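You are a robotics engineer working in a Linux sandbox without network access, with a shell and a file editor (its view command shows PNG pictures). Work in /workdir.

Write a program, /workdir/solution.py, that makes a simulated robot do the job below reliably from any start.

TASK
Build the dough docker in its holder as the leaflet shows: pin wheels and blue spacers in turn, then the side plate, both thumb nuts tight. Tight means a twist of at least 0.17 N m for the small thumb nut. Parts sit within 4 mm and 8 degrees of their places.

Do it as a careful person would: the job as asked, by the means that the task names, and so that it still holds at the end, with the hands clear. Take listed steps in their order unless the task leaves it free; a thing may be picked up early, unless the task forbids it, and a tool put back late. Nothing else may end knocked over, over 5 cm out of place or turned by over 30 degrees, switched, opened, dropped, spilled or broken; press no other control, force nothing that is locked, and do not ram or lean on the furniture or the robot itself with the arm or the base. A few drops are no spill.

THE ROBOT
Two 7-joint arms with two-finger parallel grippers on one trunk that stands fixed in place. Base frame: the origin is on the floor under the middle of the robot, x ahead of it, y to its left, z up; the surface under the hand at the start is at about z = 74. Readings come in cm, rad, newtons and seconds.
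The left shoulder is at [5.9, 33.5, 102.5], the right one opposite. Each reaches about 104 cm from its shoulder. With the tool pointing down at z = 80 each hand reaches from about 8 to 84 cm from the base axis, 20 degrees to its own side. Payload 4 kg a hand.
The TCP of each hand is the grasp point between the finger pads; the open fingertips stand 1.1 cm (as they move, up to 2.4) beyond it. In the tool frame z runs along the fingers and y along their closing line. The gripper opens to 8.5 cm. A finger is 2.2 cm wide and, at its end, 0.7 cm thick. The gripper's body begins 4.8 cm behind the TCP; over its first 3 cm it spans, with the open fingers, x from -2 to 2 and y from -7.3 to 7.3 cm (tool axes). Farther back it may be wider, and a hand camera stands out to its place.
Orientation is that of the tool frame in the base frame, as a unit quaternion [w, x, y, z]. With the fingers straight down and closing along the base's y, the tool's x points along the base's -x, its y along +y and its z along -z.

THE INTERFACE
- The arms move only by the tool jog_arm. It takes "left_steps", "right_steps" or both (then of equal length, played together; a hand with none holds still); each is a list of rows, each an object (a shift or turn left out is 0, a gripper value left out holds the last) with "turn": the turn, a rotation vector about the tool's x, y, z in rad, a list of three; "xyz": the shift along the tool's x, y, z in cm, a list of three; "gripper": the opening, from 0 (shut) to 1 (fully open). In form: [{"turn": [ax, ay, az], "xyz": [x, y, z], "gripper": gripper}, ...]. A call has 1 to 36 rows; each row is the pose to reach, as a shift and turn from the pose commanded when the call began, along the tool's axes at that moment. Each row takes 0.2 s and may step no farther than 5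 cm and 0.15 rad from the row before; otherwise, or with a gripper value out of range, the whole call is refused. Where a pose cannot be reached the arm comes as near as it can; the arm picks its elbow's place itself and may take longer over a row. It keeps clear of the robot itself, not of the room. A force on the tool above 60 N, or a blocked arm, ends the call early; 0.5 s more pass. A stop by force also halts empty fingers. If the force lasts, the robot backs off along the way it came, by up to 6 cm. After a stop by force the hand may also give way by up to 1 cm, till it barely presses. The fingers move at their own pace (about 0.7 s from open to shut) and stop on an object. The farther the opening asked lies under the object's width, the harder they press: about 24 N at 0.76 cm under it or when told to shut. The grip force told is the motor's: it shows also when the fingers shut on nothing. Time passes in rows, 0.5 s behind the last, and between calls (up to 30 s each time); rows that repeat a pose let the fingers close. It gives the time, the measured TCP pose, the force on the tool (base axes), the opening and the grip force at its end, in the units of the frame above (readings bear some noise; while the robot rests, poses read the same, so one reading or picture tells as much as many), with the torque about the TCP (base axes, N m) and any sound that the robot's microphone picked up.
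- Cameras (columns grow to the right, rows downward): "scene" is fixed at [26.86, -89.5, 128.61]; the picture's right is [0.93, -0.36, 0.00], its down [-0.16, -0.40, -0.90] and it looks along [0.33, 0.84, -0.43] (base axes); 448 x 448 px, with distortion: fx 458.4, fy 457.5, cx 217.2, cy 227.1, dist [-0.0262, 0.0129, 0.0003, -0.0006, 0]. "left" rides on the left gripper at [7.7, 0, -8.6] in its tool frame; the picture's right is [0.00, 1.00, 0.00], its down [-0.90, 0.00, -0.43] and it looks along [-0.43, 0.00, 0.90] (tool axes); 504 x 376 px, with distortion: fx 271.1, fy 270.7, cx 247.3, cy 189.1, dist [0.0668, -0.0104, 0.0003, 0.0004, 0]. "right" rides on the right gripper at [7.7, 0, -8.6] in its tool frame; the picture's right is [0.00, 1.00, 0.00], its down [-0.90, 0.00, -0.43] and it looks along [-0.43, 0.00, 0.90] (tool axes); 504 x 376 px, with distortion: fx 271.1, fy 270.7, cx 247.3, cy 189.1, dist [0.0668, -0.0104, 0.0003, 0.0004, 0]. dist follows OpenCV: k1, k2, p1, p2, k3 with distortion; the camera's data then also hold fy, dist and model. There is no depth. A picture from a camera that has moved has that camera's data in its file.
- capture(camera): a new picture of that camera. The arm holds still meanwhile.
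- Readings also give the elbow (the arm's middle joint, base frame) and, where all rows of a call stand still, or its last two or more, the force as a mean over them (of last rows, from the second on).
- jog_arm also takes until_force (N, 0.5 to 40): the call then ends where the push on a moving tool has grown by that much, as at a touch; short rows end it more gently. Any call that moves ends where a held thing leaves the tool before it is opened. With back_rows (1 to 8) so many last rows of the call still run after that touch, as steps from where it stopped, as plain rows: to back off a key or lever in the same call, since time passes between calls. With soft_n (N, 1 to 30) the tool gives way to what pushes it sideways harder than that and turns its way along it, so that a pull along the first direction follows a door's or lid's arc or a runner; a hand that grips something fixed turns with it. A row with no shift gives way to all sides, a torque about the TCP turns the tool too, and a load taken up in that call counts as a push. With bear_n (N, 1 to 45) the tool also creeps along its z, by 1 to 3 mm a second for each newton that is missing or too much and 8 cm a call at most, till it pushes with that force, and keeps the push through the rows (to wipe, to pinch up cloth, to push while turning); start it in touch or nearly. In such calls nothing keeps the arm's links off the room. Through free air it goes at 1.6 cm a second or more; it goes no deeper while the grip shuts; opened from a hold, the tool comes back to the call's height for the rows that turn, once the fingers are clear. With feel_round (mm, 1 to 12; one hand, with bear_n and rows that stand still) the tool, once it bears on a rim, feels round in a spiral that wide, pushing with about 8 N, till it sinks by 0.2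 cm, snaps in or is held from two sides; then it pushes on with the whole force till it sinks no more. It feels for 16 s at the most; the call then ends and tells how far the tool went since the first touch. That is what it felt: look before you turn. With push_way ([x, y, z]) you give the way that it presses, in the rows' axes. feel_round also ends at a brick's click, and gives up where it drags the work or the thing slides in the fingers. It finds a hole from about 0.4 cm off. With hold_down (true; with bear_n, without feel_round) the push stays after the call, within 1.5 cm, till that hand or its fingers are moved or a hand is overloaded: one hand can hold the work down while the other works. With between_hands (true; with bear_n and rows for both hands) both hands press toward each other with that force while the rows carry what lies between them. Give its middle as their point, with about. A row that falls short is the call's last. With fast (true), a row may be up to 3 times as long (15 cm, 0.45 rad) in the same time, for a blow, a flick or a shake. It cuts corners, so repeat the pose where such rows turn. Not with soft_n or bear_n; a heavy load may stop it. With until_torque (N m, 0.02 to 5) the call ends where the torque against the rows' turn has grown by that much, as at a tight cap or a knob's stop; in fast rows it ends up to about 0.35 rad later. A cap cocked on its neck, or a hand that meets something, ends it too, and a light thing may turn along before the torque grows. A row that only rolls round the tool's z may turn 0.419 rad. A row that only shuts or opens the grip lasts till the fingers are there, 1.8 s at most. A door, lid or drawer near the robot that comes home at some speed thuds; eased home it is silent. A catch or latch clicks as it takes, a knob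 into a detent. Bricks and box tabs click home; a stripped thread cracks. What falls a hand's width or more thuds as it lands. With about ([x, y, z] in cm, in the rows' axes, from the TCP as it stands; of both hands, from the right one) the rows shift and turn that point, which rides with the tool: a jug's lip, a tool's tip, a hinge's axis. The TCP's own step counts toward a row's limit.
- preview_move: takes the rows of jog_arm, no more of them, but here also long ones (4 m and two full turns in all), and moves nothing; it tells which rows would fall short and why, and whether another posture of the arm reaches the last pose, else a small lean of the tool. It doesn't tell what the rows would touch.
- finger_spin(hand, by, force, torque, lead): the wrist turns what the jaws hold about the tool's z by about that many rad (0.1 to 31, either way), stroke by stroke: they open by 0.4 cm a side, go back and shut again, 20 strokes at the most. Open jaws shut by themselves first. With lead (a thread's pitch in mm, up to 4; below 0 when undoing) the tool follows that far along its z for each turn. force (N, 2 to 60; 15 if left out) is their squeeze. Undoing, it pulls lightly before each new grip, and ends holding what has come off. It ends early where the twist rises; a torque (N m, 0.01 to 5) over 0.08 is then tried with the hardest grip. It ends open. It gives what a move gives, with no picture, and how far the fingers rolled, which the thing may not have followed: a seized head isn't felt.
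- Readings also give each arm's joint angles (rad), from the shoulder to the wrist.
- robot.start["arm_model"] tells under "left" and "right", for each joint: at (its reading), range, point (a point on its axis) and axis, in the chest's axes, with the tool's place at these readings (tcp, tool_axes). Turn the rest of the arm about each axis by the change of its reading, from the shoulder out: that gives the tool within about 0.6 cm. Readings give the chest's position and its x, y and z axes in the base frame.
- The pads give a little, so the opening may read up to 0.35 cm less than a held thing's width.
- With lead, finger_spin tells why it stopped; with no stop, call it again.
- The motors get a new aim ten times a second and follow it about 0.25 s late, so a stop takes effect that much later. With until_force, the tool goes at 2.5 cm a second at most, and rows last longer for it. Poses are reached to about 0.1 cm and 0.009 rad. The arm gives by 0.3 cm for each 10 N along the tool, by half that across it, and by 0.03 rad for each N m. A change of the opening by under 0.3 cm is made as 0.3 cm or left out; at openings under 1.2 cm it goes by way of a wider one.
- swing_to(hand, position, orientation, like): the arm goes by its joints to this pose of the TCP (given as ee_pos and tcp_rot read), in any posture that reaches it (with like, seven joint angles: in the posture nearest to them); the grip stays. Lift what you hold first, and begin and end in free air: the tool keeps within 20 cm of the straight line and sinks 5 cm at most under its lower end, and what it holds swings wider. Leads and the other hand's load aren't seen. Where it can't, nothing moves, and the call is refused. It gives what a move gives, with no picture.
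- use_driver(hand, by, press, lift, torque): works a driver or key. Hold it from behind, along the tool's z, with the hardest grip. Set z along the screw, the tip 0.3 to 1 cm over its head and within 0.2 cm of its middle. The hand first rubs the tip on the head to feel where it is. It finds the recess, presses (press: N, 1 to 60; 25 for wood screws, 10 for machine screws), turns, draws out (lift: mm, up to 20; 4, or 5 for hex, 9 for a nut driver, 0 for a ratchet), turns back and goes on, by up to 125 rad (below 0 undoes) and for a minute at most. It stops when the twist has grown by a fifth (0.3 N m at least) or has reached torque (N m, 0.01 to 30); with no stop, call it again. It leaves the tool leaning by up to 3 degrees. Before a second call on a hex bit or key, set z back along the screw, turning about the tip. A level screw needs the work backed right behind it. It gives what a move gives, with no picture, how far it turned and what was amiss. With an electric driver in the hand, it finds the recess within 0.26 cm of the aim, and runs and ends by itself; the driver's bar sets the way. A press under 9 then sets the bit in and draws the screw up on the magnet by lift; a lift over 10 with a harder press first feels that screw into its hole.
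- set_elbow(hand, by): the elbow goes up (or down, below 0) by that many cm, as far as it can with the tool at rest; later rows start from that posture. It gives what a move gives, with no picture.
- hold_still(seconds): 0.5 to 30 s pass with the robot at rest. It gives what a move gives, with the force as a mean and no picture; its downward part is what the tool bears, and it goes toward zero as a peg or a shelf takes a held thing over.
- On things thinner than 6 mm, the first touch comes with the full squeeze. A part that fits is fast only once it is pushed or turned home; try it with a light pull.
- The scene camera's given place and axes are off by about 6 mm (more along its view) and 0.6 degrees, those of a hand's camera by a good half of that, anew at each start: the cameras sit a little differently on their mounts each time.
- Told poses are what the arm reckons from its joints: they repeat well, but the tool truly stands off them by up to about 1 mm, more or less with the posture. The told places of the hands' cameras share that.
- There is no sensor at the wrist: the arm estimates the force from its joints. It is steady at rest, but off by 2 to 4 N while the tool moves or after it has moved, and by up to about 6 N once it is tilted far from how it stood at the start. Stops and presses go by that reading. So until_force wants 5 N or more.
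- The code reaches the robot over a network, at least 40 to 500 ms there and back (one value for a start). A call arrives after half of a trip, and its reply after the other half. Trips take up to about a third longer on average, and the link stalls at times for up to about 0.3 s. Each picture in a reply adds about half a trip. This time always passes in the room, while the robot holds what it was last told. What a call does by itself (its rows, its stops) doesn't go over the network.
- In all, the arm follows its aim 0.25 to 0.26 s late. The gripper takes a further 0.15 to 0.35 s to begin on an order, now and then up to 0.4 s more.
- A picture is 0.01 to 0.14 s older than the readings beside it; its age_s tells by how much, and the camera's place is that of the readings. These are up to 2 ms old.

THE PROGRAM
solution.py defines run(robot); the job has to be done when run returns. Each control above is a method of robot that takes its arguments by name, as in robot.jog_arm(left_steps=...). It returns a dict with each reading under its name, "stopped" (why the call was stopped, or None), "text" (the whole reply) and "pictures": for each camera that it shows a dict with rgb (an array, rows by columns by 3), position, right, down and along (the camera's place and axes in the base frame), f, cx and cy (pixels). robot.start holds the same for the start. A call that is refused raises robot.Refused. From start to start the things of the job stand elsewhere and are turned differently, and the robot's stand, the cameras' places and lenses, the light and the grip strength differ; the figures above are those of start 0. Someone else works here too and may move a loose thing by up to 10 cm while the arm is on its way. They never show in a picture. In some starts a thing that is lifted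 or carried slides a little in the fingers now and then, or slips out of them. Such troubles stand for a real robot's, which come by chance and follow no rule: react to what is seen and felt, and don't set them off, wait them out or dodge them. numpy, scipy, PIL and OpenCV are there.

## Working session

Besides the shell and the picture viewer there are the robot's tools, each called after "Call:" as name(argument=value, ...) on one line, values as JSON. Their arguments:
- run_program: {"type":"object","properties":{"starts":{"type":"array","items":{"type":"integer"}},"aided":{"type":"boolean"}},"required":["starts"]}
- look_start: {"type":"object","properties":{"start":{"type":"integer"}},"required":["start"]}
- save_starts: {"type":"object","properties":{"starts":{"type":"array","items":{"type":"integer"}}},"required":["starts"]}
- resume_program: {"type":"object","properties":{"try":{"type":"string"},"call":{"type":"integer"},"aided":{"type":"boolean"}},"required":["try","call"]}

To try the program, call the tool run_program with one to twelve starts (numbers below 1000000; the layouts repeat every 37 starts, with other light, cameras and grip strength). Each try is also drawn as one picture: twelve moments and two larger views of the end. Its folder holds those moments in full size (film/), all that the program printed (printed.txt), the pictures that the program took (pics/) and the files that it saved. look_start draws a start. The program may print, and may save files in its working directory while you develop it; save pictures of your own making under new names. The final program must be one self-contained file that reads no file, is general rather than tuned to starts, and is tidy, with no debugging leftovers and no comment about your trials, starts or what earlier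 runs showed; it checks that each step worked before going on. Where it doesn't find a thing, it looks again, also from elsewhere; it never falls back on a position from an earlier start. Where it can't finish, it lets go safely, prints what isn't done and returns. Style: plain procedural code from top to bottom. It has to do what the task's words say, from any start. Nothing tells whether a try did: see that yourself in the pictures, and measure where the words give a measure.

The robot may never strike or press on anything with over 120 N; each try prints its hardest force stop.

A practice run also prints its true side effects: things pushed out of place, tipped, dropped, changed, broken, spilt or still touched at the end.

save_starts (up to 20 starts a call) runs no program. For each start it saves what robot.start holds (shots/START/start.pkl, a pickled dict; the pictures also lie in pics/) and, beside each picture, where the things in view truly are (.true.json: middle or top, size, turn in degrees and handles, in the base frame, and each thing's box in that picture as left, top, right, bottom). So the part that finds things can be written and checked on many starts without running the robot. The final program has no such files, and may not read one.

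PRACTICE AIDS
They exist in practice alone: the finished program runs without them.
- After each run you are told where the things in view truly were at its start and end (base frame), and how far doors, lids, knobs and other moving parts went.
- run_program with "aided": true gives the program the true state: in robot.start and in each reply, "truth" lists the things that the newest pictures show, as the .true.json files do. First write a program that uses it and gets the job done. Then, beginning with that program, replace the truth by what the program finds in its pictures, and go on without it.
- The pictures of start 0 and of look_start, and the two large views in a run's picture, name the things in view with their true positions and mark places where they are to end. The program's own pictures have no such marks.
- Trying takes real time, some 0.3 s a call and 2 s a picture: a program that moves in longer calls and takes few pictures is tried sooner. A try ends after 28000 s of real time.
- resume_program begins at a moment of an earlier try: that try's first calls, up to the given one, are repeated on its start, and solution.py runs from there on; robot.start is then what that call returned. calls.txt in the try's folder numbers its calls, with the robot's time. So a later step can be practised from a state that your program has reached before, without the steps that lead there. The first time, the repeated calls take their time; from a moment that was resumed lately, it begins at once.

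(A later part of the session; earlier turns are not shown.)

```bash
cd /workdir; sed -n 470,900p solution.py
```

```text
    camera = pose(picture['position'] - job.camera_offset[hand], left @ right)
    rgb = cv2.GaussianBlur(picture['rgb'].astype(np.float32), (0, 0), 0.7)
    return SimpleNamespace(hand=hand, camera=camera, tool=camera @ inverse(MOUNT), width=opening(job, hand), rgb=rgb,
                           slopes=[cv2.Sobel(rgb, -1, *way, scale=1 / 8) for way in ((1, 0), (0, 1))],
                           focus=np.array([picture['f'], picture['fy']]), dist=picture['dist'],
                           middle=np.array([picture['cx'], picture['cy']]), held=[])


def look(job, hand):
    return as_view(job, hand, job.robot.capture(camera=hand)['pictures'][hand])


def look_round(job, hand, target, distance, ways, load=None):
    """Pictures of a place from several sides. ways: the hand's turn and tilt for each."""
    views = []
    for turn, tilt in ways:
        tool = viewpoint(job, hand, target, distance, turn, tilt)
        if tool is not None and travel(job, hand, tool, load):
            views.append(look(job, hand))
    return views


def eye(job, view):
    """The camera's pose, corrected by what is known of its seat on the hand."""
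    return view.camera @ job.seat[view.hand]


def project(job, view, points):
    """Pixels of points. What lies behind the camera or far to its side lands well outside the picture."""
    camera = eye(job, view)
    local = (points - camera[:3, 3]) @ camera[:3, :3]
    flat = np.clip(local[..., :2] / np.maximum(local[..., 2:], 1e-3), -1.6, 1.6)
    x, y, square = flat[..., 0], flat[..., 1], (flat ** 2).sum(-1)
    k1, k2, p1, p2, k3 = view.dist
    bent = flat * (1 + square * (k1 + square * (k2 + square * k3)))[..., None]
    bent += np.stack([2 * p1 * x * y + p2 * (square + 2 * x * x), p1 * (square + 2 * y * y) + 2 * p2 * x * y], -1)
    return bent * view.focus + view.middle


def in_picture(view, pixels):
    return ((pixels > 2) & (pixels < np.array(view.rgb.shape[1::-1]) - 3)).all(-1)


def pick_out(image, pixels):
    return cv2.remap(image, pixels.astype(np.float32), None, cv2.INTER_LINEAR, borderMode=cv2.BORDER_REPLICATE)


def crossing(planes, points, camera):
    """Whether the lines of sight to points pass through any of the bodies before them, and anywhere."""
    toward = unit(camera - points)
    depth = planes[..., 3] - 0.015 - np.einsum('kfi,si->skf', planes[..., :3], points, optimize=True)
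    rate = np.einsum('kfi,si->skf', planes[..., :3], toward, optimize=True) + 1e-9
    enter, leave = np.where(rate < 0, depth / rate, -1e9).max(2), np.where(rate > 0, depth / rate, 1e9).min(2)
    ahead = (leave > np.maximum(enter, 0)) & (enter < np.linalg.norm(camera - points, axis=1)[:, None])
    return ahead.any(1), (leave > enter).any(1)


def behind_fingers(job, view, points):
    boxes = hand_boxes(view.width)[:5] + [[-0.1, -0.03, 0], [0.1, 0.1, 0.1]]
    boxes = np.vstack([boxes, np.sort(boxes * [1, -1, 1], axis=1)])
    back = inverse(view.tool)
    camera = apply(back, eye(job, view)[:3, 3])
    rays = (apply(back, points) - camera + 1e-9).astype(np.float32)
    hidden = np.zeros(len(points), bool)
    for low, high in (boxes - camera).astype(np.float32):
        a, b = low / rays, high / rays
        hidden |= np.maximum(np.minimum(a, b).max(1), 0) < np.minimum(np.maximum(a, b).min(1), 1)
    return hidden


def in_sight(job, view, points, others):
    seen = in_picture(view, project(job, view, points))
    seen[seen] = ~behind_fingers(job, view, points[seen])
    for other in [*others, *view.held]:
        back = inverse(other.pose)
        camera = (back @ eye(job, view))[:3, 3]
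        seen[seen] = ~crossing(KINDS[other.kind].planes, apply(back, points[seen]), camera)[0]
    return seen


def outline(job, view, thing, others):
    """A thing's edges that a view shows: points, runs and ways out in its own axes, and which are its contour."""
    model, camera = KINDS[thing.kind], eye(job, view)[:3, 3]
    own = apply(inverse(thing.pose), camera)
    points, along, first, second, sharp = np.split(model.edges, [3, 6, 9, 12], axis=1)
    facing = np.c_[((own - points) * first).sum(1) > 0, ((own - points) * second).sum(1) > 0].sum(1)
    shown = (facing == 1) | ((facing == 2) & (sharp[:, 0] > 0))
    points, along, first, second = points[shown], along[shown], first[shown], second[shown]
    out = unit(np.cross(along, own - points))
    out *= np.where((out * (first + second)).sum(1) < 0, -1, 1)[:, None]
    hidden, inner = crossing(model.planes, points + 0.03 * out, own)
    hidden |= ~in_sight(job, view, apply(thing.pose, points), others)
    return points[~hidden], along[~hidden], out[~hidden], ~inner[~hidden]


def match(job, view, thing, edges, blur):
    """Seeks each of the edges in the picture, about blur pixels far.

    Gives the points, how their pixels move across the edge as they move, the gap to the edge found,
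    how well it fits (0 to 1), and the lengths in pixels.
    """
    points, along, out, contour = edges
    points, axes, camera = apply(thing.pose, points), thing.pose[:3, :3], eye(job, view)[:3, 3]
    pixels = project(job, view, points)
    moves = (project(job, view, points[:, None] + 0.01 * np.eye(3)) - pixels[:, None]) / 0.01
    tangents = np.einsum('si,sij->sj', along @ axes.T, moves)
    normals = unit(tangents[:, ::-1] * [1, -1])
    normals *= np.where(np.einsum('si,sij,sj->s', out @ axes.T, moves, normals) < 0, -1, 1)[:, None]
    steps = np.arange(-np.ceil(4 * blur) - 1, np.ceil(4 * blur) + 2) / 2
    probes = pixels[:, None] + steps[:, None] * normals[:, None]
    du, dv = (pick_out(slope, probes) for slope in view.slopes)
    nu, nv = normals.T[:, :, None, None]
    across, lengthwise = du * nu + dv * nv, du * nv - dv * nu
    strength = np.linalg.norm(across, axis=2)
    upright = strength ** 2 / (strength ** 2 + 4 * (lengthwise ** 2).sum(2) + 1e-3)
    tint = KINDS[thing.kind].tint
    if tint is not None:
        strength = np.where(contour[:, None], np.maximum(-1.5 * across @ tint, 0.15 * strength), strength)
    before, peak, after = strength[:, :-2], strength[:, 1:-1], strength[:, 2:]
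    gaps = steps[1:-1] + 0.25 * (before - after) / np.minimum(before - 2 * peak + after, -1e-6)
    fits = (peak >= before) * (peak > after) * upright[:, 1:-1] * peak ** 2 / (peak ** 2 + 6.0 ** 2)
    fits = fits * np.exp(-0.5 * np.minimum(gaps / blur, 10) ** 2)
    best = np.arange(len(points)), fits.argmax(1)
    return (points, np.einsum('sij,sj->si', moves, normals), np.clip(gaps[best], -2 * blur, 2 * blur), fits[best],
            np.linalg.norm(tangents, axis=1))


def middle_of(thing):
    return apply(thing.pose, KINDS[thing.kind].middle)


def nudged(matrix, change, middle):
    return shifted(turned(matrix, change[3:], middle), change[:3])


def adjust(job, things, views, slack, blurs=(3, 2, 2, 1.3, 1.3, 0.9, 0.9), others=(), seat=None):
    """Moves the things till their edges lie on those in the views, and tells how well each then fits.

    slack: six columns of likely shifts and turns. seat: a hand whose camera's seat is adjusted along with them.
    """
    size = 6 * len(things) + 6
    state, starts, old_seat = np.zeros(size), [thing.pose for thing in things], job.seat.get(seat)
    for number, blur in enumerate(blurs):
        matrix, pull, scores = np.eye(size), -state.copy(), np.zeros((len(things), 2))
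        if number % 2 == 0:
            outlines = [(k, view, outline(job, view, thing, others))
                        for k, thing in enumerate(things) for view in views]
        for k, view, edges in outlines:
            if len(edges[0]) < 5:
                continue
            points, rates, gaps, fits, lengths = match(job, view, things[k], edges, blur)
            camera, rows = eye(job, view), np.zeros((len(points), size))
            rows[:, 6 * k:6 * k + 6] = np.c_[rates, np.cross(points - middle_of(things[k]), rates)] @ slack
            if view.hand == seat:
                levers = np.cross(points - camera[:3, 3], rates)
                rows[:, -6:] = -np.c_[rates @ camera[:3, :3], levers @ camera[:3, :3]] * SEAT_SLACK
            weights = fits * np.minimum(lengths, 6) / (8 * blur ** 2)
            matrix += rows.T @ (rows * weights[:, None])
            pull += rows.T @ (gaps * weights)
            scores[k] += fits @ lengths, lengths.sum()
        state += np.linalg.solve(matrix, pull)
        for k, thing in enumerate(things):
            thing.pose = starts[k]
            thing.pose = nudged(starts[k], slack @ state[6 * k:6 * k + 6], middle_of(thing))
        if seat:
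            job.seat[seat] = old_seat @ nudged(np.eye(4), SEAT_SLACK * state[-6:], np.zeros(3))
    for thing, (found, length) in zip(things, scores):
        thing.score, thing.length = found / (length + 15), length


# ---------------------------------------------------------------- finding things

LEVEL = np.diag([0.6, 0.6, 0.02, 0, 0, 0.15])          # slack of a thing that lies level at a known height
SHIFTING = np.diag([0.8, 0.8, 0.6, 0, 0, 0])
LEANING = np.diag([0.3, 0.3, 0.3, 0.3, 0.3, 0.3])
CELL = 1 / 3
FIELD = grid(np.arange(24, 110, CELL), np.arange(-78, 62, CELL), [HOLDER]).reshape(-1, round(140 / CELL), 3)


def table_map(job, view, others):
    """The picture spread out over the table, as logarithms. What is out of sight gets the prevailing colour."""
    seen = in_sight(job, view, FIELD, others)
    colours = np.log(pick_out(view.rgb, project(job, view, FIELD)) + 12)
    colours[~seen] = np.median(colours[seen], axis=0)
    return colours, seen


def likeness(kind, colours, seen):
    """How like the middle of a thing each cell of a map looks, and at which turn it looks most so."""
    model, answers = KINDS[kind], []
    reach = int(np.linalg.norm(model.outside, axis=1).max() / CELL) + 2
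    if model.tint is None:
        signal = np.linalg.norm(np.concatenate(np.gradient(colours, axis=(0, 1)), -1), axis=-1)
        signal = signal / (signal + 0.1) * ndimage.binary_erosion(seen)
    else:
        signal = colours @ model.tint
    signal = (signal - np.median(signal)).astype(np.float32)
    for turn in model.turns:
        kernel = np.zeros((2 * reach + 1, 2 * reach + 1), np.float32)
        for points, sign in ((model.inside, 1), (model.outside, -1)):
            cells = np.round(points @ rot(turn * UP).T / CELL).astype(int) + reach
            np.add.at(kernel, (cells[:, 0], cells[:, 1]), sign / len(points))
        answers.append(cv2.filter2D(signal, -1, kernel, borderType=cv2.BORDER_CONSTANT))
    return np.max(answers, axis=0), np.take(model.turns, np.argmax(answers, axis=0))


def peaks(values, count, apart):
    """The cells that stand out most within a distance."""
    cells = np.argwhere((values == ndimage.maximum_filter(values, int(2 * apart / CELL))) & (values > 0))
    return sorted(map(tuple, cells), key=lambda cell: -values[cell])[:count]


def spots(job, kind, views, count):
    """The likeliest places of parts of a kind, each with the camera's place from which it looked best."""
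    values, turns = zip(*(likeness(kind, *table_map(job, view, screens(job))) for view in views))
    cameras = [eye(job, view)[:3, 3] for view in views]
    values = np.array(values) * np.sqrt([unit(camera - FIELD)[..., 2] for camera in cameras])
    cells, best = peaks(values.max(0), count, max(KINDS[kind].width / 2.6, 1.5)), values.argmax(0)
    return [(pose(FIELD[cell], rot(turns[best[cell]][cell] * UP)), cameras[best[cell]]) for cell in cells]


def mosaic(job, views):
    """One map of the table from all views."""
    colours, seen = map(np.array, zip(*(table_map(job, view, ()) for view in views)))
    merged = np.ma.median(np.ma.array(colours, mask=np.repeat(~seen[..., None], 3, axis=-1)), axis=0)
    return np.where(seen.any(0)[..., None], merged.data, np.median(colours[seen], axis=0)), seen.any(0)


def thing_at(kind, place):
    return SimpleNamespace(kind=kind, pose=place, score=0.0, length=0.0)


def the_best(things, least, count, apart):
    """The things that fit best, no two of them in one place."""
    kept = []
    for thing in sorted(things, key=lambda thing: -thing.score):
        if thing.score >= least and all(np.linalg.norm(middle_of(thing) - middle_of(other)) > apart for other in kept):
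            kept.append(thing)
    return kept[:count]


def find_fixtures(job, kind, views, table, count):
    """Boards, the leaflet, or the holder. Which way round the holder stands shows by the frame's bare rods."""
    found, (values, turns) = [], likeness(kind, *table)
    for cell in peaks(values, count + 3, 4):
        for rest in KINDS[kind].rests:
            thing = thing_at(kind, pose(FIELD[cell] - HOLDER * UP, rot(turns[cell] * UP)) @ rest)
            adjust(job, [thing], views, np.diag([3, 3, 0, 0, 0, 0.1]), (12, 12, 8, 8, 5, 5, 3, 3, 2, 2))
            thing.score *= min(thing.length / 1500, 1)
            if kind == 'holder' and job.built:
                thing.score *= thing.pose[:3, 0] @ job.frame[:3, 0] > 0
            elif kind == 'holder':
                rods = thing_at('rods', thing.pose)
                adjust(job, [rods], views, LEVEL / 4)
                thing.score = (thing.score + rods.score) / 2
            found.append(thing)
    return the_best(found, 0.3, count, 10)


def screens(job):
    """The tall things, behind which no loose part is looked for."""
    return [thing_at('frame', job.frame)] + job.leaflets


def is_level(place):
    return abs(place[2, 2]) > 0.9999


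def sunk(job, part):
    """How far a part would reach into what it lies on."""
    points = apply(part.pose, KINDS[part.kind].edges[:, :3])
    return (ground(job, points, -0.5) - points[:, 2]).max()


def fit_leaning(job, part, views, blurs):
    """Fits a part that may lean any way, but not reach into the ground."""
    adjust(job, [part], views, LEANING, blurs, screens(job))
    depth = sunk(job, part)
    if depth > 0.05:
        part.pose = shifted(part.pose, depth * UP)
        adjust(job, [part], views, np.diag([0.3, 0.3, 0.01, 0.03, 0.03, 0.03]), blurs[-6:], screens(job))


def identify(job, kind, place, camera, views):
    """Tries a part in all ways that it can lie, on all supports, along the line of sight through a place."""
    model, spot, others, level, leaning = KINDS[kind], place[:3, 3], screens(job), [], []
    views = sorted((view for view in views if in_sight(job, view, spot[None], others)[0]),
                   key=lambda view: np.linalg.norm(view.camera[:3, 3] - spot))[:3]
    for rest in model.rests:
        for support in (TABLE, BOARD, HOLDER):
            middle = camera + (spot - camera) * (support + rest[2, 3] - camera[2]) / (spot[2] - camera[2])
            level.append(thing_at(kind, pose(middle, place[:3, :3] @ rest[:3, :3])))
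            adjust(job, level[-1:], views, LEVEL, (6, 4, 3, 2, 2, 2, 1.3, 1.3, 1), others)
    part = max(level, key=lambda part: part.score)
    tipped = thing_at(kind, part.pose)
    adjust(job, [tipped], views, SHIFTING, (5, 5, 4, 4, 3, 3), others)
    tips = [np.zeros(3)]
    if kind == 'nut' or part.score < 0.5:
        tips += [tip * compass(way) for tip, way in grid(model.tips, np.arange(8) * np.pi / 4)]
    for middle in (tipped.pose[:3, 3], spot):
        for tip in tips:
            leaning.append(thing_at(kind, pose(middle, rot(tip) @ part.pose[:3, :3])))
            adjust(job, leaning[-1:], views, SHIFTING, (4, 3, 3, 2), others)
            fit_leaning(job, leaning[-1], views, (2, 2, 2, 1.3, 1.3, 1))
        tipped = max(leaning, key=lambda part: part.score)
        if part.score > 0.55:
            break
    fit_leaning(job, tipped, views, (2, 2, 2, 2, 1.3, 1.3, 1, 1))
    rim_lift = np.linalg.norm(tipped.pose[:2, 2]) * model.width / 2
    return tipped if tipped.score > (1.08 if rim_lift > 0.35 else 1.25) * part.score else part


def find_parts(job, kind, views, count):
    """The parts of a kind that are likeliest, by their look from above and by the fit of their edges."""
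    found = []
    for rank, (place, camera) in enumerate(spots(job, kind, views, count + 3)):
        found.append(identify(job, kind, place, camera, views))
        found[-1].score *= 1.0 if rank < count else 0.75
    return the_best(found, 0.25, count, 1.5)


# ---------------------------------------------------------------- taking stock

COUNTS = {'wheel': 6, 'spacer': 6, 'plate': 1, 'nut': 2}
SURVEY = {'right': [(42, -48, 0.52), (60, -50, 0.52), (58, -18, 0.52), (42, -15, 0.52), (50, -20, 1.0)],
          'left': [(42, 32, 0.52), (58, 32, 0.52), (52, 5, 0.52), (50, 15, 1.0)]}
BOTH_SIDES = [(-1.2, 0.0), (1.2, 0.0)]
THREE_SIDES = [(-1.1, 0.0), (0.0, 0.9), (1.1, 0.0)]


def survey(job):
    """Pictures of the whole table, each time from other places."""
    shift, views = 4 * compass(2.4 * job.surveys) * (job.surveys > 0), []
    job.surveys += 1
    for hand, places in SURVEY.items():
        for x, y, tilt in places:
            travel(job, hand, raised(hand, pose([x, y, 108] + shift, attitude(0, tilt * compass(0))), 108))
            views.append(look(job, hand))
        park(job, hand)
    return views


def place_fixtures(job, views):
    """Finds the holder, the boards and the leaflet. Tells whether the holder was there."""
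    table = mosaic(job, views)
    holders = find_fixtures(job, 'holder', views, table, 1)
    job.supports = holders + find_fixtures(job, 'board', views, table, 2)
    job.leaflets = find_fixtures(job, 'leaflet', views, table, 1) or job.leaflets
    if holders and not job.built:
        job.frame, job.rods = holders[0].pose, {}
    elif holders and np.abs(holders[0].pose - job.frame).max() > 1.5:
        for part in job.built:
            part.pose = holders[0].pose @ inverse(job.frame) @ part.pose
        job.frame, job.rods = holders[0].pose, {}
    return bool(holders)


def calibrate(job, hand, kind, views):
    """Learns how the camera sits on the hand from the parts on their pegs, seen from several sides."""
    views = [view for view in views if view.hand == hand]
    parts = [thing_at(kind, shifted(place, KINDS[kind].height / 2 * UP))
             for place, _ in spots(job, kind, views, COUNTS[kind])]
    middle = np.median([middle_of(part) for part in parts], axis=0)
    close = look_round(job, hand, middle, 18 + KINDS[kind].width, BOTH_SIDES)
    blurs = (10, 8, 8, 6, 6, 4, 4, 3, 2, 2, 1.3, 1.3, 0.9, 0.9)
    adjust(job, parts, views + close, 1.5 * LEVEL, blurs, screens(job), seat=hand)
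    park(job, hand)
    return close


def take_stock(job):
    """Looks over the table and finds all that is still loose. Tells whether the holder was found."""
    views = survey(job)
    if not place_fixtures(job, views):
        return False
    first = not job.calibrated
    if first:
        close = calibrate(job, 'right', 'spacer', views) + calibrate(job, 'left', 'wheel', views)
        job.calibrated = True
        place_fixtures(job, views)
        views += close
    job.loose = []
    for kind, count in COUNTS.items():
        count -= sum(part.kind == kind for part in job.built)
        if count:
            job.loose += find_parts(job, kind, views, count)
    if first:
        job.pegs = np.vstack([job.pegs] + [balls(apply(part.pose, KINDS[part.kind].peg), 0.45)
                                           for part in job.loose if at_peg_height(part)])
    return True


def at_peg_height(part):
    return is_level(part.pose) and abs(part.pose[2, 3] - KINDS[part.kind].height / 2 - HOLDER) < 0.3


def on_its_peg(job, part):
    return part.kind != 'nut' and at_peg_height(part) and room(middle_of(part), job.pegs) < 1.2


def measure_rods(job, hand):
    """Finds the frame's rods as this arm reckons them. Tells whether they were there."""
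    rods = thing_at('rods', job.frame)
    views = look_round(job, hand, middle_of(rods) - 2 * UP, 18, THREE_SIDES)
    adjust(job, [rods], views, np.diag([0.3, 0.3, 0.1, 0, 0, 0.02]), (4, 3, 3, 2, 2, 1.3, 1.3, 0.9, 0.9), job.built)
    if rods.score > 0.15:
        job.rods[hand] = rods.pose
    return rods.score > 0.15


def examine(job, hand, part):
    """Looks closely at a part that may not be lying flat. Tells whether it is there."""
    middle = middle_of(part)
    views = look_round(job, hand, middle, 17, THREE_SIDES)
    if not views:
        return False
    found = identify(job, part.kind, pose(middle, rot(heading(part.pose[:3, 0]) * UP)), middle + 20 * UP, views)
    part.pose, part.score = found.pose, found.score
    return part.score > 0.3


# ---------------------------------------------------------------- choosing a grip

TILTS = (-0.7, -0.55, -0.3, 0.0, 0.2, 0.3, 0.4, 0.5, 0.6, 0.7, 0.8, 0.9, 1.0)
SPARE = 1.3                                 # how much wider than a part the fingers open
OVERTURN = pose([0, 0, 0], rot([0, np.pi, 0]))


def open_width(kind):
    return min(KINDS[kind].width + SPARE, FULL_WIDTH)
```

```bash
cd /workdir; sed -n 900,1367p solution.py
```

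```text
def hand_gap(tool, kind, things):
    """The least gap round the hand, shut on a part and open."""
    return min(clearance(tool, width, things) for width in (KINDS[kind].width, open_width(kind)))


def strain(hand, tool):
    """A small cost for a twisted wrist and a stretched arm."""
    twist = yaw_and_lean(hand, tool)[0] - bearing(hand, wrist(tool))
    return 0.08 * twist ** 2 + 0.05 * max(np.linalg.norm(wrist(tool) - SHOULDER[hand]) - 66, 0)


def pitched(yaw, tilt):
    """Tool axes with the fingers swung toward the camera's side, their closing line level."""
    return attitude(yaw, tilt * compass(yaw))


def grip_pose(job, part, axes):
    """The pose that has the part as well between the pads as the ground allows, and how well that is (0 to 1)."""
    model, axis = KINDS[part.kind], part.pose[:3, 2]
    middle = apply(part.pose, model.grip * UP)
    touch = model.touch @ np.array([unit(np.cross(axis, axes[:, 1])), axis]) @ axes
    across = np.outer([-1, 1], [model.width / 2, open_width(part.kind) / 2 + 0.75]).ravel()
    pads = np.vstack([grid(np.linspace(-1.1, 1.1, 12), across, [0]),
                      grid([-1.1, 1.1], across, np.arange(-1.8, 0, 0.2))])
    best = None
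    for side in (0, -0.15, 0.15, -0.3, 0.3, -0.45, 0.45, -0.6, 0.6, -0.75, 0.75):
        start = middle - side * axes[:, 0]
        inward = (model.depth - 1.1 * abs(axes[2, 0]) - side * axes[2, 0]) / -axes[2, 2]
        for _ in range(2):
            points = start + inward * axes[:, 2] + pads @ axes.T
            inward += max((ground(job, points) + 0.12 - points[:, 2]).max(), 0) / axes[2, 2]
        margins = np.minimum(inward - touch[:, 2], 1.1 - np.abs(side + touch[:, 0]))
        hold = np.sqrt(np.clip(margins / 0.6, 0, 1)).mean()
        if best is None or hold > best[1] + 0.01:
            best = pose(start + (inward - fingertip(model.width)) * axes[:, 2], axes), hold
    return best


def approaches(part):
    """Tool axes that close, about level, on the plate's edges, on the wheel's pins by pairs, or across a rim."""
    axis, zero = part.pose[:3, 2], part.pose[:3, 0]
    if part.kind == 'plate':
        turns = [-np.pi / 2, np.pi / 2]
    elif part.kind == 'plate by its sides':
        turns = [0, np.pi]
    elif part.kind == 'wheel' or abs(axis[2]) > 0.97:
        turns = (np.arange(12) + 0.5) * np.pi / 6
    else:
        zero, turns = unit(np.cross(axis, UP)), np.arange(24) * np.pi / 12
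    found = []
    for closing in (rot(turn * axis) @ zero for turn in turns):
        down = unit(closing[2] * closing - UP)
        if abs(closing[2]) < 0.45:
            found += [rot(tilt * closing) @ np.c_[np.cross(closing, down), closing, down] for tilt in TILTS]
    return found


def grips(job, hand, part):
    """All ways to take a part, each as its cost and the hand's pose. Ways like those that have failed cost more."""
    things, middle, found = obstacles(job, part), middle_of(part), []
    things = things[np.linalg.norm(things[:, :3] - middle, axis=1) < 40]
    failed = [tool[:3, 1] for tool in job.failed if np.linalg.norm(tool[:3, 3] - middle) < 4]
    for axes in approaches(part):
        if not reachable(hand, pose(middle, axes), REACH + 2):
            continue
        tool, hold = grip_pose(job, part, axes)
        if hold < 0.15 or not (reachable(hand, tool) and reachable(hand, shifted(tool, 5 * UP))):
            continue
        gap = min(hand_gap(shifted(tool, up * UP), part.kind, things) for up in (0, 2, 5))
        low = lowest(tool, open_width(part.kind))[2:].min() - ground(job, middle + ring(9, 0)).max()
        if gap > 0.15 and low > 0.5:
            cost = 10 * max(0.8 - hold, 0) ** 2 + max(1 - gap, 0) + max(1.5 - low, 0) + 2 * abs(axes[2, 1])
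            cost += 3 * sum(abs(closing @ axes[:, 1]) > 0.8 for closing in failed)
            found.append((cost + strain(hand, tool), tool))
    return sorted(found, key=lambda grip: grip[0])


def load_of(part, tool):
    """The part's pose in the tool frame once it is midway between the pads. Only a nut has a wrong way up."""
    load = inverse(tool) @ part.pose
    load[1, 3] = 0.0
    return load @ OVERTURN if part.kind != 'nut' and load[2, 2] > 0 else load


def mounting_pose(job, hand, target, turn, load):
    """The hand's pose when the held part is at its place on the frame, turned by an angle."""
    return job.rods.get(hand, job.frame) @ pose(target.place, rot(turn * UP)) @ inverse(load)


def mounting(job, hand, target, load, least_gap):
    """The best way to put a held part on: its cost, the part's turn, and how far above its place it is let go."""
    things, best = obstacles(job), None
    things = things[things[:, 2] > target.place[2] - 4]
    things = things[np.linalg.norm(things[:, :2] - job.frame[:2, 3], axis=1) < 30]
    heights = np.r_[np.arange(target.clear + 1, target.entered + 0.1, -0.5), np.arange(target.entered, -0.01, -0.5)]
    for turn in (0, np.pi) if target.kind == 'plate' else np.arange(24) * np.pi / 12:
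        tool = mounting_pose(job, hand, target, turn, load)
        if tool[2, 2] > -0.3 or not reachable(hand, shifted(tool, heights[0] * UP), REACH + 0.3 - 2 * least_gap):
            continue
        release, tight = None, 0.0
        for up in heights:
            above = shifted(tool, up * UP)
            gap = hand_gap(above, target.kind, things)
            if gap < (least_gap if up >= target.entered else 0.4) or not reachable(hand, above, REACH + 0.6):
                break
            release, tight = up, max(tight, 0.4 - gap)
        if release is not None and release <= target.entered:
            slant = np.arccos(unit((tool @ MOUNT)[:3, 3] - (tool @ load)[:3, 3])[2])
            cost = strain(hand, tool) + slant + slant ** 3 + 3 * tight + 0.04 * release + 0.3 * max(release - 7, 0)
            if best is None or cost < best[0]:
                best = cost, turn, release
    return best


def regrip_cost(angle):
    """The cost of laying a part down to take it anew. angle: between its top and the way back along the fingers."""
    left_over = abs(angle - np.clip(angle, TILTS[0], TILTS[-1]))
    return 4 + 1.5 * left_over + 6 * (left_over > 1.75)


def choose(job, target, part):
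    """The cost, the hand and the grip that serve best for a part, or None."""
    options = []
    for hand in SHOULDER:
        seen = set()
        for cost, tool in grips(job, hand, part):
            load = load_of(part, tool)
            angle = round(np.arctan2(load[0, 2], -load[2, 2]), 1)
            if angle not in seen:
                seen.add(angle)
                way = part.kind == target.kind and mounting(job, hand, target, load, 0.1)
                cost += way[0] if way else regrip_cost(angle)
                options.append((cost + 0.5 * (hand != target.hand), hand, tool))
    return min(options, key=lambda option: option[0], default=None)


def laying_pose(job, hand, part, load):
    """A pose that puts the held part on a free patch of the table, as near to upright as the hand can."""
    things, options = obstacles(job), []
    for place in apply(job.frame, grid([-15, -12.5], np.arange(-10, 25, 3), [TABLE])):
        if ground(job, place + ring(5.3, 0)).max() > TABLE or room(place, things) < 5.5:
            continue
        for yaw, tilt in grid(np.arange(12) * np.pi / 6, TILTS):
            axes = pitched(yaw, tilt)
            bottom = apply(pose([0, 0, 0], axes) @ load, KINDS[part.kind].edges[:, :3])[:, 2].min()
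            tool = pose(place - bottom * UP - [1, 1, 0] * (axes @ load[:3, 3]), axes)
            fall = max(TABLE + 0.15 - lowest(tool, KINDS[part.kind].width).min(), 0)
            tool = shifted(tool, fall * UP)
            if (reachable(hand, tool) and hand_gap(tool, part.kind, things) > 1
                    and lowest(tool, open_width(part.kind))[2:].min() > HOLDER + 0.3):
                top, away = (tool @ load)[:3, 2], place - SHOULDER['right']
                cost = 3 * np.arccos(np.clip(top[2], -1, 1)) + max(top @ compass(heading(away)), 0) + fall
                options.append((cost + strain(hand, tool) + 0.02 * abs(np.hypot(*away[:2]) - 48), tool))
    return min(options, key=lambda option: option[0], default=(0, None))[1]


def stroke_range(job, nut):
    """The hand, its tilt, and the yaws between which it can turn a nut on its stud, from left to right."""
    things = obstacles(job, nut)
    for tilt in (0.0, 0.15, 0.25, 0.35, 0.45, 0.6):
        for hand in ('right', 'left'):
            yaws = bearing(hand, middle_of(nut)) + np.arange(-2.3, 2.31, 0.1)
            tools = [grip_pose(job, nut, pitched(yaw, tilt))[0] for yaw in yaws]
            free = [reachable(hand, tool) and hand_gap(tool, 'nut', things) > 0.1 for tool in tools]
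            runs, count = ndimage.label(free)
            longest = max((yaws[runs == k + 1] for k in range(count)), key=len, default=[])
            if len(longest) > 18:
                midway = grip_pose(job, nut, pitched(longest.mean(), tilt))[0]
                if reachable(hand, shifted(midway, 3 * UP), REACH + 1):
                    return hand, tilt, longest[-1], longest[0]
    return None


# ---------------------------------------------------------------- handling the parts

ORDER = ([(kind, 0.0, 77.25 + 1.98 * k + up) for k in range(6) for kind, up in (('wheel', 0.0), ('spacer', 1.0))]
         + [('plate', POST / 2, 89.2), ('nut', 0.0, 90.8), ('nut', POST, 90.8)])
OFFSETS = [(0, 0), (0, 0), (0.12, 0), (-0.12, 0), (0, 0.12), (0, -0.12), (0.24, 0), (-0.24, 0)]
SQUEEZE = 1.4                               # how much narrower than a part the fingers are told to shut
NUT_TRAVEL, PITCH = 0.55, 0.1               # from where a nut rests on its stud to the plate; the thread's pitch
RUN_DOWN = 2 * np.pi * (NUT_TRAVEL / PITCH + 0.9)
TIGHT = 0.17                                # N m
TURNING_GRIP = 32.0                         # N: the pads slip on a nut well before its thread would strip


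def target_of(kind, y, z):
    """A place on the frame. clear, entered: how far above it a part is free of the studs, and safely on its rod."""
    half = KINDS[kind].height / 2
    return SimpleNamespace(kind=kind, place=np.array([0.0, y, z]), hand='left' if kind == 'wheel' else 'right',
                           clear=STUD_END + half - z, entered=max(ROD_END - 0.55 + half - z, 0) * (kind != 'nut'))


def holding(job, hand, kind):
    """Whether the fingers are on a part the way they should be."""
    return abs(opening(job, hand) - KINDS[kind].width) < 0.35


def second_choice(job, target, part, hand):
    """Examines a part and chooses the grip anew. A plate whose ends are hard to get at is moved by its sides."""
    if not examine(job, hand, part):
        return None
    choice = choose(job, target, part)
    if part.kind == 'plate':
        part.kind = 'plate by its sides'
        other = choose(job, target, part)
        if other and (choice is None or choice[0] > other[0] + 1.5):
            return other
        part.kind = 'plate'
    return choice


def next_grip(job, target):
    """The part that is easiest to fetch, the hand for it and its pose. A part off its peg is looked at first."""
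    choices = [(choose(job, target, part), part) for part in job.loose if part.kind == target.kind]
    for choice, part in sorted(choices, key=lambda pair: pair[0][0] if pair[0] else np.inf):
        if not on_its_peg(job, part):
            viewer = choice[1] if choice else 'left' if middle_of(part)[1] > 0 else 'right'
            choice = second_choice(job, target, part, viewer)
            if choice is None or choice[1] != viewer:
                park(job, viewer)
        if choice:
            return part, choice[1], choice[2]
    return None


def pick(job, hand, part, tool):
    """Takes a part and lifts it. Gives its pose in the tool frame, or None."""
    model, expected = KINDS[part.kind], part.pose
    if not travel(job, hand, shifted(tool, 5 * UP), width=open_width(part.kind)):
        job.failed.append(tool)
        return None
    adjust(job, [part], [look(job, hand)], LEVEL / 3, (5, 4, 3, 2, 2, 1.3, 1.3, 0.9, 0.9), screens(job))
    if part.score < 0.3:
        job.failed.append(tool)
        return None
    tool = part.pose @ inverse(expected) @ tool
    if move(job, hand, shifted(tool, 2.6 * UP)) and lower(job, hand, tool, 0.45) < 0.25:
        set_fingers(job, hand, model.width - SQUEEZE)
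    if not holding(job, hand, part.kind):
        job.failed.append(tool)
        set_fingers(job, hand, open_width(part.kind))
        rise(job, hand, 5)
        return None
    job.squeeze[hand] = job.reply[hand + '_finger_force']
    view = look(job, hand)
    part.pose = view.tool @ load_of(part, view.tool)
    adjust(job, [part], [view], np.diag([0.15, 0.15, 0.01, 0, 0, 0.03]))
    job.loose = [other for other in job.loose if other is not part]
    rise(job, hand, 1.5, 0.4)
    rise(job, hand, 3.5, 2.0)
    return inverse(view.tool) @ part.pose


def check_load(job, kind, load, view):
    """Where the part now sits in the fingers, which it may have slid between."""
    view = SimpleNamespace(**{**vars(view), 'camera': MOUNT, 'tool': np.eye(4)})
    steady, slid = thing_at(kind, load), thing_at(kind, load)
    slack = np.diag([0, 0.05, 0, 0, 0, 0.0])
    slack[:3, 0] = 0.1 * np.cross(unit(load[:3, 3] - MOUNT[:3, 3]), [0, 1, 0])
    adjust(job, [steady], [view], slack, (2, 2, 1.3, 1.3, 0.9, 0.9))
    slack = np.diag([0.4, 0.05, 0.4, 0.01, 0.01 if kind == 'plate' else 0.15, 0.01])
    adjust(job, [slid], [view], slack, (10, 8, 6, 5, 4, 3, 2, 2, 1.3, 1.3, 0.9, 0.9))
    return slid.pose if slid.score > 1.15 * steady.score else steady.pose


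def aside(hand, tool):
    """A pose next to one over the frame, from which the camera sees the rods past the fingers."""
    return raised(hand, shifted(tool, -6 * compass(heading(tool[:3, 0]))), tool[2, 3] + 1)


def line_up(job, hand, target, turn, load):
    """Brings the held part over its rod and measures both. Gives the part's pose in the tool frame, or None."""
    hover = shifted(mounting_pose(job, hand, target, turn, load), (target.clear + 1.2) * UP)
    views = []
    for tool in (aside(hand, hover), hover):
        arrived = move(job, hand, tool, 2.5) if views else travel(job, hand, tool, load)
        if not arrived or not holding(job, hand, target.kind):
            return None
        views.append(look(job, hand))
        load = check_load(job, target.kind, load, views[-1])
        views[-1].held = [thing_at(target.kind, views[-1].tool @ load)]
    rods = thing_at('rods', job.rods[hand])
    adjust(job, [rods], views, np.diag([0.07, 0.07, 0.01, 0, 0, 0.005]), others=job.built)
    if rods.score < 0.1 and rods.length > 60:
        return None
    job.rods[hand] = rods.pose
    return load


def thread_on(job, hand, target, home, release):
    """Lowers the held part toward its place. Tells whether it got onto its rod."""
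    if not move(job, hand, shifted(home, (target.clear + 0.5) * UP)):
        return False
    if lower(job, hand, shifted(home, (target.entered - 0.05) * UP), 0.2) > 0.38:
        return False
    height = max(release, 0.3)
    if height > target.entered - 0.8 or not holding(job, hand, target.kind):
        return True
    return height + lower(job, hand, shifted(home, height * UP), 0.5) < target.entered - 0.2


def mount(job, hand, target, load):
    """Puts the held part on its rod and lets go. Tells whether it did, and gives the part's pose in the tool frame."""
    for x, y in OFFSETS:
        way = mounting(job, hand, target, load, -0.15)
        seen = way and line_up(job, hand, target, way[1], load)
        if seen is None:
            break
        load, tipped = seen, np.abs(seen[:3, 2] - load[:3, 2]).max() > 0.1
        if tipped:
            continue
        home = mounting_pose(job, hand, target, way[1], load)
        home = shifted(home, rot(heading(home[:3, 0]) * UP) @ [x, y, 0])
        on = thread_on(job, hand, target, home, way[2]) and holding(job, hand, target.kind)
        if on:
            set_fingers(job, hand, open_width(target.kind))
        move(job, hand, shifted(home, (target.clear + 1.5) * UP), 2.0 if on else 1.0)
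        if on or not holding(job, hand, target.kind):
            return on, load
    return False, load


def seated(job, hand, target, views):
    """The part at its place on the frame that best fits the views."""
    rests = KINDS[target.kind].rests[:3 if target.kind == 'wheel' else 1]
    tried = [thing_at(target.kind, job.rods[hand] @ pose(target.place, rest[:3, :3])) for rest in rests]
    for part in tried:
        adjust(job, [part], views, np.diag([0.05, 0.05, 0.05, 0, 0, 0.1]), others=[thing_at('rods', job.rods[hand])])
    return max(tried, key=lambda part: part.score)


def in_place(job, hand, target, let_go):
    """Looks for a part at its place on the frame; from several sides if a glance leaves doubt. Gives it, or None."""
    if let_go and move(job, hand, aside(hand, job.aim[hand])):
        part = seated(job, hand, target, [look(job, hand)])
        if part.score > 0.35:
            return part
    views = look_round(job, hand, apply(job.frame, target.place), 18, [(-1.0, 0.9), (0.0, 1.0), (1.0, 0.9)])
    part = seated(job, hand, target, views)
    return part if part.score > (0.27 if let_go else 0.35) else None


def lay_down(job, hand, part, load, origin):
    """Puts a held part on the table, or else back where it came from."""
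    for tool in (laying_pose(job, hand, part, load), origin):
        if tool is not None and travel(job, hand, shifted(tool, 4 * UP), load):
            break
    else:
        tool = shifted(job.aim[hand], (TABLE - job.aim[hand][2, 3]) * UP)
    lower(job, hand, tool, 0.4)
    set_fingers(job, hand, open_width(part.kind))
    rise(job, hand, 6, 2.0)


def fetch_and_mount(job, target, part, hand, tool):
    """One try with one part. Gives it as it sits on the frame, or None; either way the hand ends empty."""
    if hand not in job.rods and not measure_rods(job, hand):
        return None
    load = pick(job, hand, part, tool)
    if load is None:
        return None
    let_go, load = mount(job, hand, target, load) if part.kind == target.kind else (False, load)
    if not let_go and opening(job, hand) > KINDS[part.kind].width - SQUEEZE + 0.2:
        lay_down(job, hand, part, load, tool)
    elif np.linalg.norm((job.aim[hand] @ load)[:2, 3] - apply(job.frame, target.place)[:2]) < 2.5:
        return in_place(job, hand, target, let_go)
    return None


def add_part(job, target):
    """Puts one more part on the frame. After a mishap it takes stock and begins again."""
    for attempt in range(10):
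        if attempt and not take_stock(job):
            continue
        grip = next_grip(job, target)
        if grip is None:
            continue
        part, hand, tool = grip
        placed = fetch_and_mount(job, target, part, hand, tool)
        if placed:
            job.built.append(placed)
        park(job, hand)
        if placed:
            return True
    return False


def roll(job, hand, nut, tilt, start, end, sink=0.0):
    """Swings the hand round a nut, from one yaw to another."""
    shares = np.linspace(0, 1, int(np.ceil(abs(end - start) / (0.13 if tilt else 0.4))) + 1)
    poses = [shifted(grip_pose(job, nut, pitched(start + (end - start) * s, tilt))[0], -sink * s * UP) for s in shares]
    return follow(job, hand, line(hand, job.aim[hand], poses[0])[:-1] + poses)


def tighten(job, nut, run_down):
    """Runs a nut down by long strokes, then tries it by short ones. Gives a twist that it bore twice in those."""
    way = stroke_range(job, nut)
    if way is None:
        return 0.0
    hand, tilt, first, last = way
    yaw, twists = (first + last) / 2, [0.0, 0.0]
    tool = grip_pose(job, nut, pitched(yaw, tilt))[0]
    shut = KINDS['nut'].width - 0.76 * TURNING_GRIP / job.squeeze[hand]
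    if travel(job, hand, shifted(tool, 3 * UP), width=open_width('nut')) and lower(job, hand, tool, 0.4) < 0.4:
        while len(twists) < 30 and sorted(twists)[-2] < 1.2 * TIGHT:
            stroke = min(max(run_down, 0.35 if len(twists) < 14 else 1.5), first - last)
            if yaw - stroke < last - 1e-6:
                roll(job, hand, nut, tilt, yaw, first)
                yaw = first
            set_fingers(job, hand, shut if job.squeeze[hand] > TURNING_GRIP else 0.0)
            if not holding(job, hand, 'nut'):
                break
            roll(job, hand, nut, tilt, yaw, yaw - stroke, 0.03 + stroke * PITCH / (2 * np.pi))
            moment = job.reply[hand + '_moment'][2]
            set_fingers(job, hand, KINDS['nut'].width + 0.9)
            yaw, run_down = yaw - stroke, run_down - stroke
            if run_down <= 0:
                twists.append(moment - job.reply[hand + '_moment'][2])
        set_fingers(job, hand, open_width('nut'))
        roll(job, hand, nut, tilt, yaw, (first + last) / 2)
    rise(job, hand, 3)
    park(job, hand)
    return sorted(twists)[-2]


def build(job):
    """Takes the leaflet's steps in turn. Gives what is left undone."""
    for hand in SHOULDER:
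        unwind(job, hand)
    if not any(take_stock(job) for _ in range(3)):
        return 'the holder was not found, nothing is built'
    for number, (kind, y, z) in enumerate(ORDER, 1):
        if not add_part(job, target_of(kind, y, z)):
            return f'part {number} of {len(ORDER)} ({kind}) and those after it are not on'
        if kind == 'nut':
            nut = job.built[-1]
            nut.pose = shifted(nut.pose, -NUT_TRAVEL * UP)
            if not any(tighten(job, nut, turn) >= TIGHT for turn in (RUN_DOWN, 0.0)):
                return f'part {number} of {len(ORDER)} (nut) is not tight, and any after it is not on'
    return None


def let_go_safely(job):
    """Sets down whatever is still held, right below the hand, and takes both hands away."""
    for hand in SHOULDER:
        job.aim[hand] = measured(job, hand)
        if job.reply[hand + '_finger_force'] > 5:
            lower(job, hand, shifted(job.aim[hand], (TABLE - job.aim[hand][2, 3]) * UP), 0.4)
            set_fingers(job, hand, opening(job, hand) + SPARE)
        move(job, hand, raised(hand, job.aim[hand], REST[hand][2]), 2.0)
        park(job, hand)


def run(robot):
    job = SimpleNamespace(robot=robot, reply=robot.start, aim={}, seat={}, camera_offset={}, squeeze={},
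                          calibrated=False, surveys=0, frame=None, rods={}, supports=[], leaflets=[],
                          pegs=np.zeros((0, 4)), loose=[], built=[], failed=[])
    for hand in SHOULDER:
        job.aim[hand], job.seat[hand], job.squeeze[hand] = measured(job, hand), np.eye(4), TURNING_GRIP
        job.camera_offset[hand] = robot.start['pictures'][hand]['position'] - (job.aim[hand] @ MOUNT)[:3, 3]
    try:
        undone = build(job)
    except robot.Refused as refusal:
        undone = f'the robot refused a move ({refusal}) with {len(job.built)} of {len(ORDER)} parts on'
        let_go_safely(job)
    print('Not done: ' + undone if undone else 'The dough docker is built, with both nuts tight.')
```

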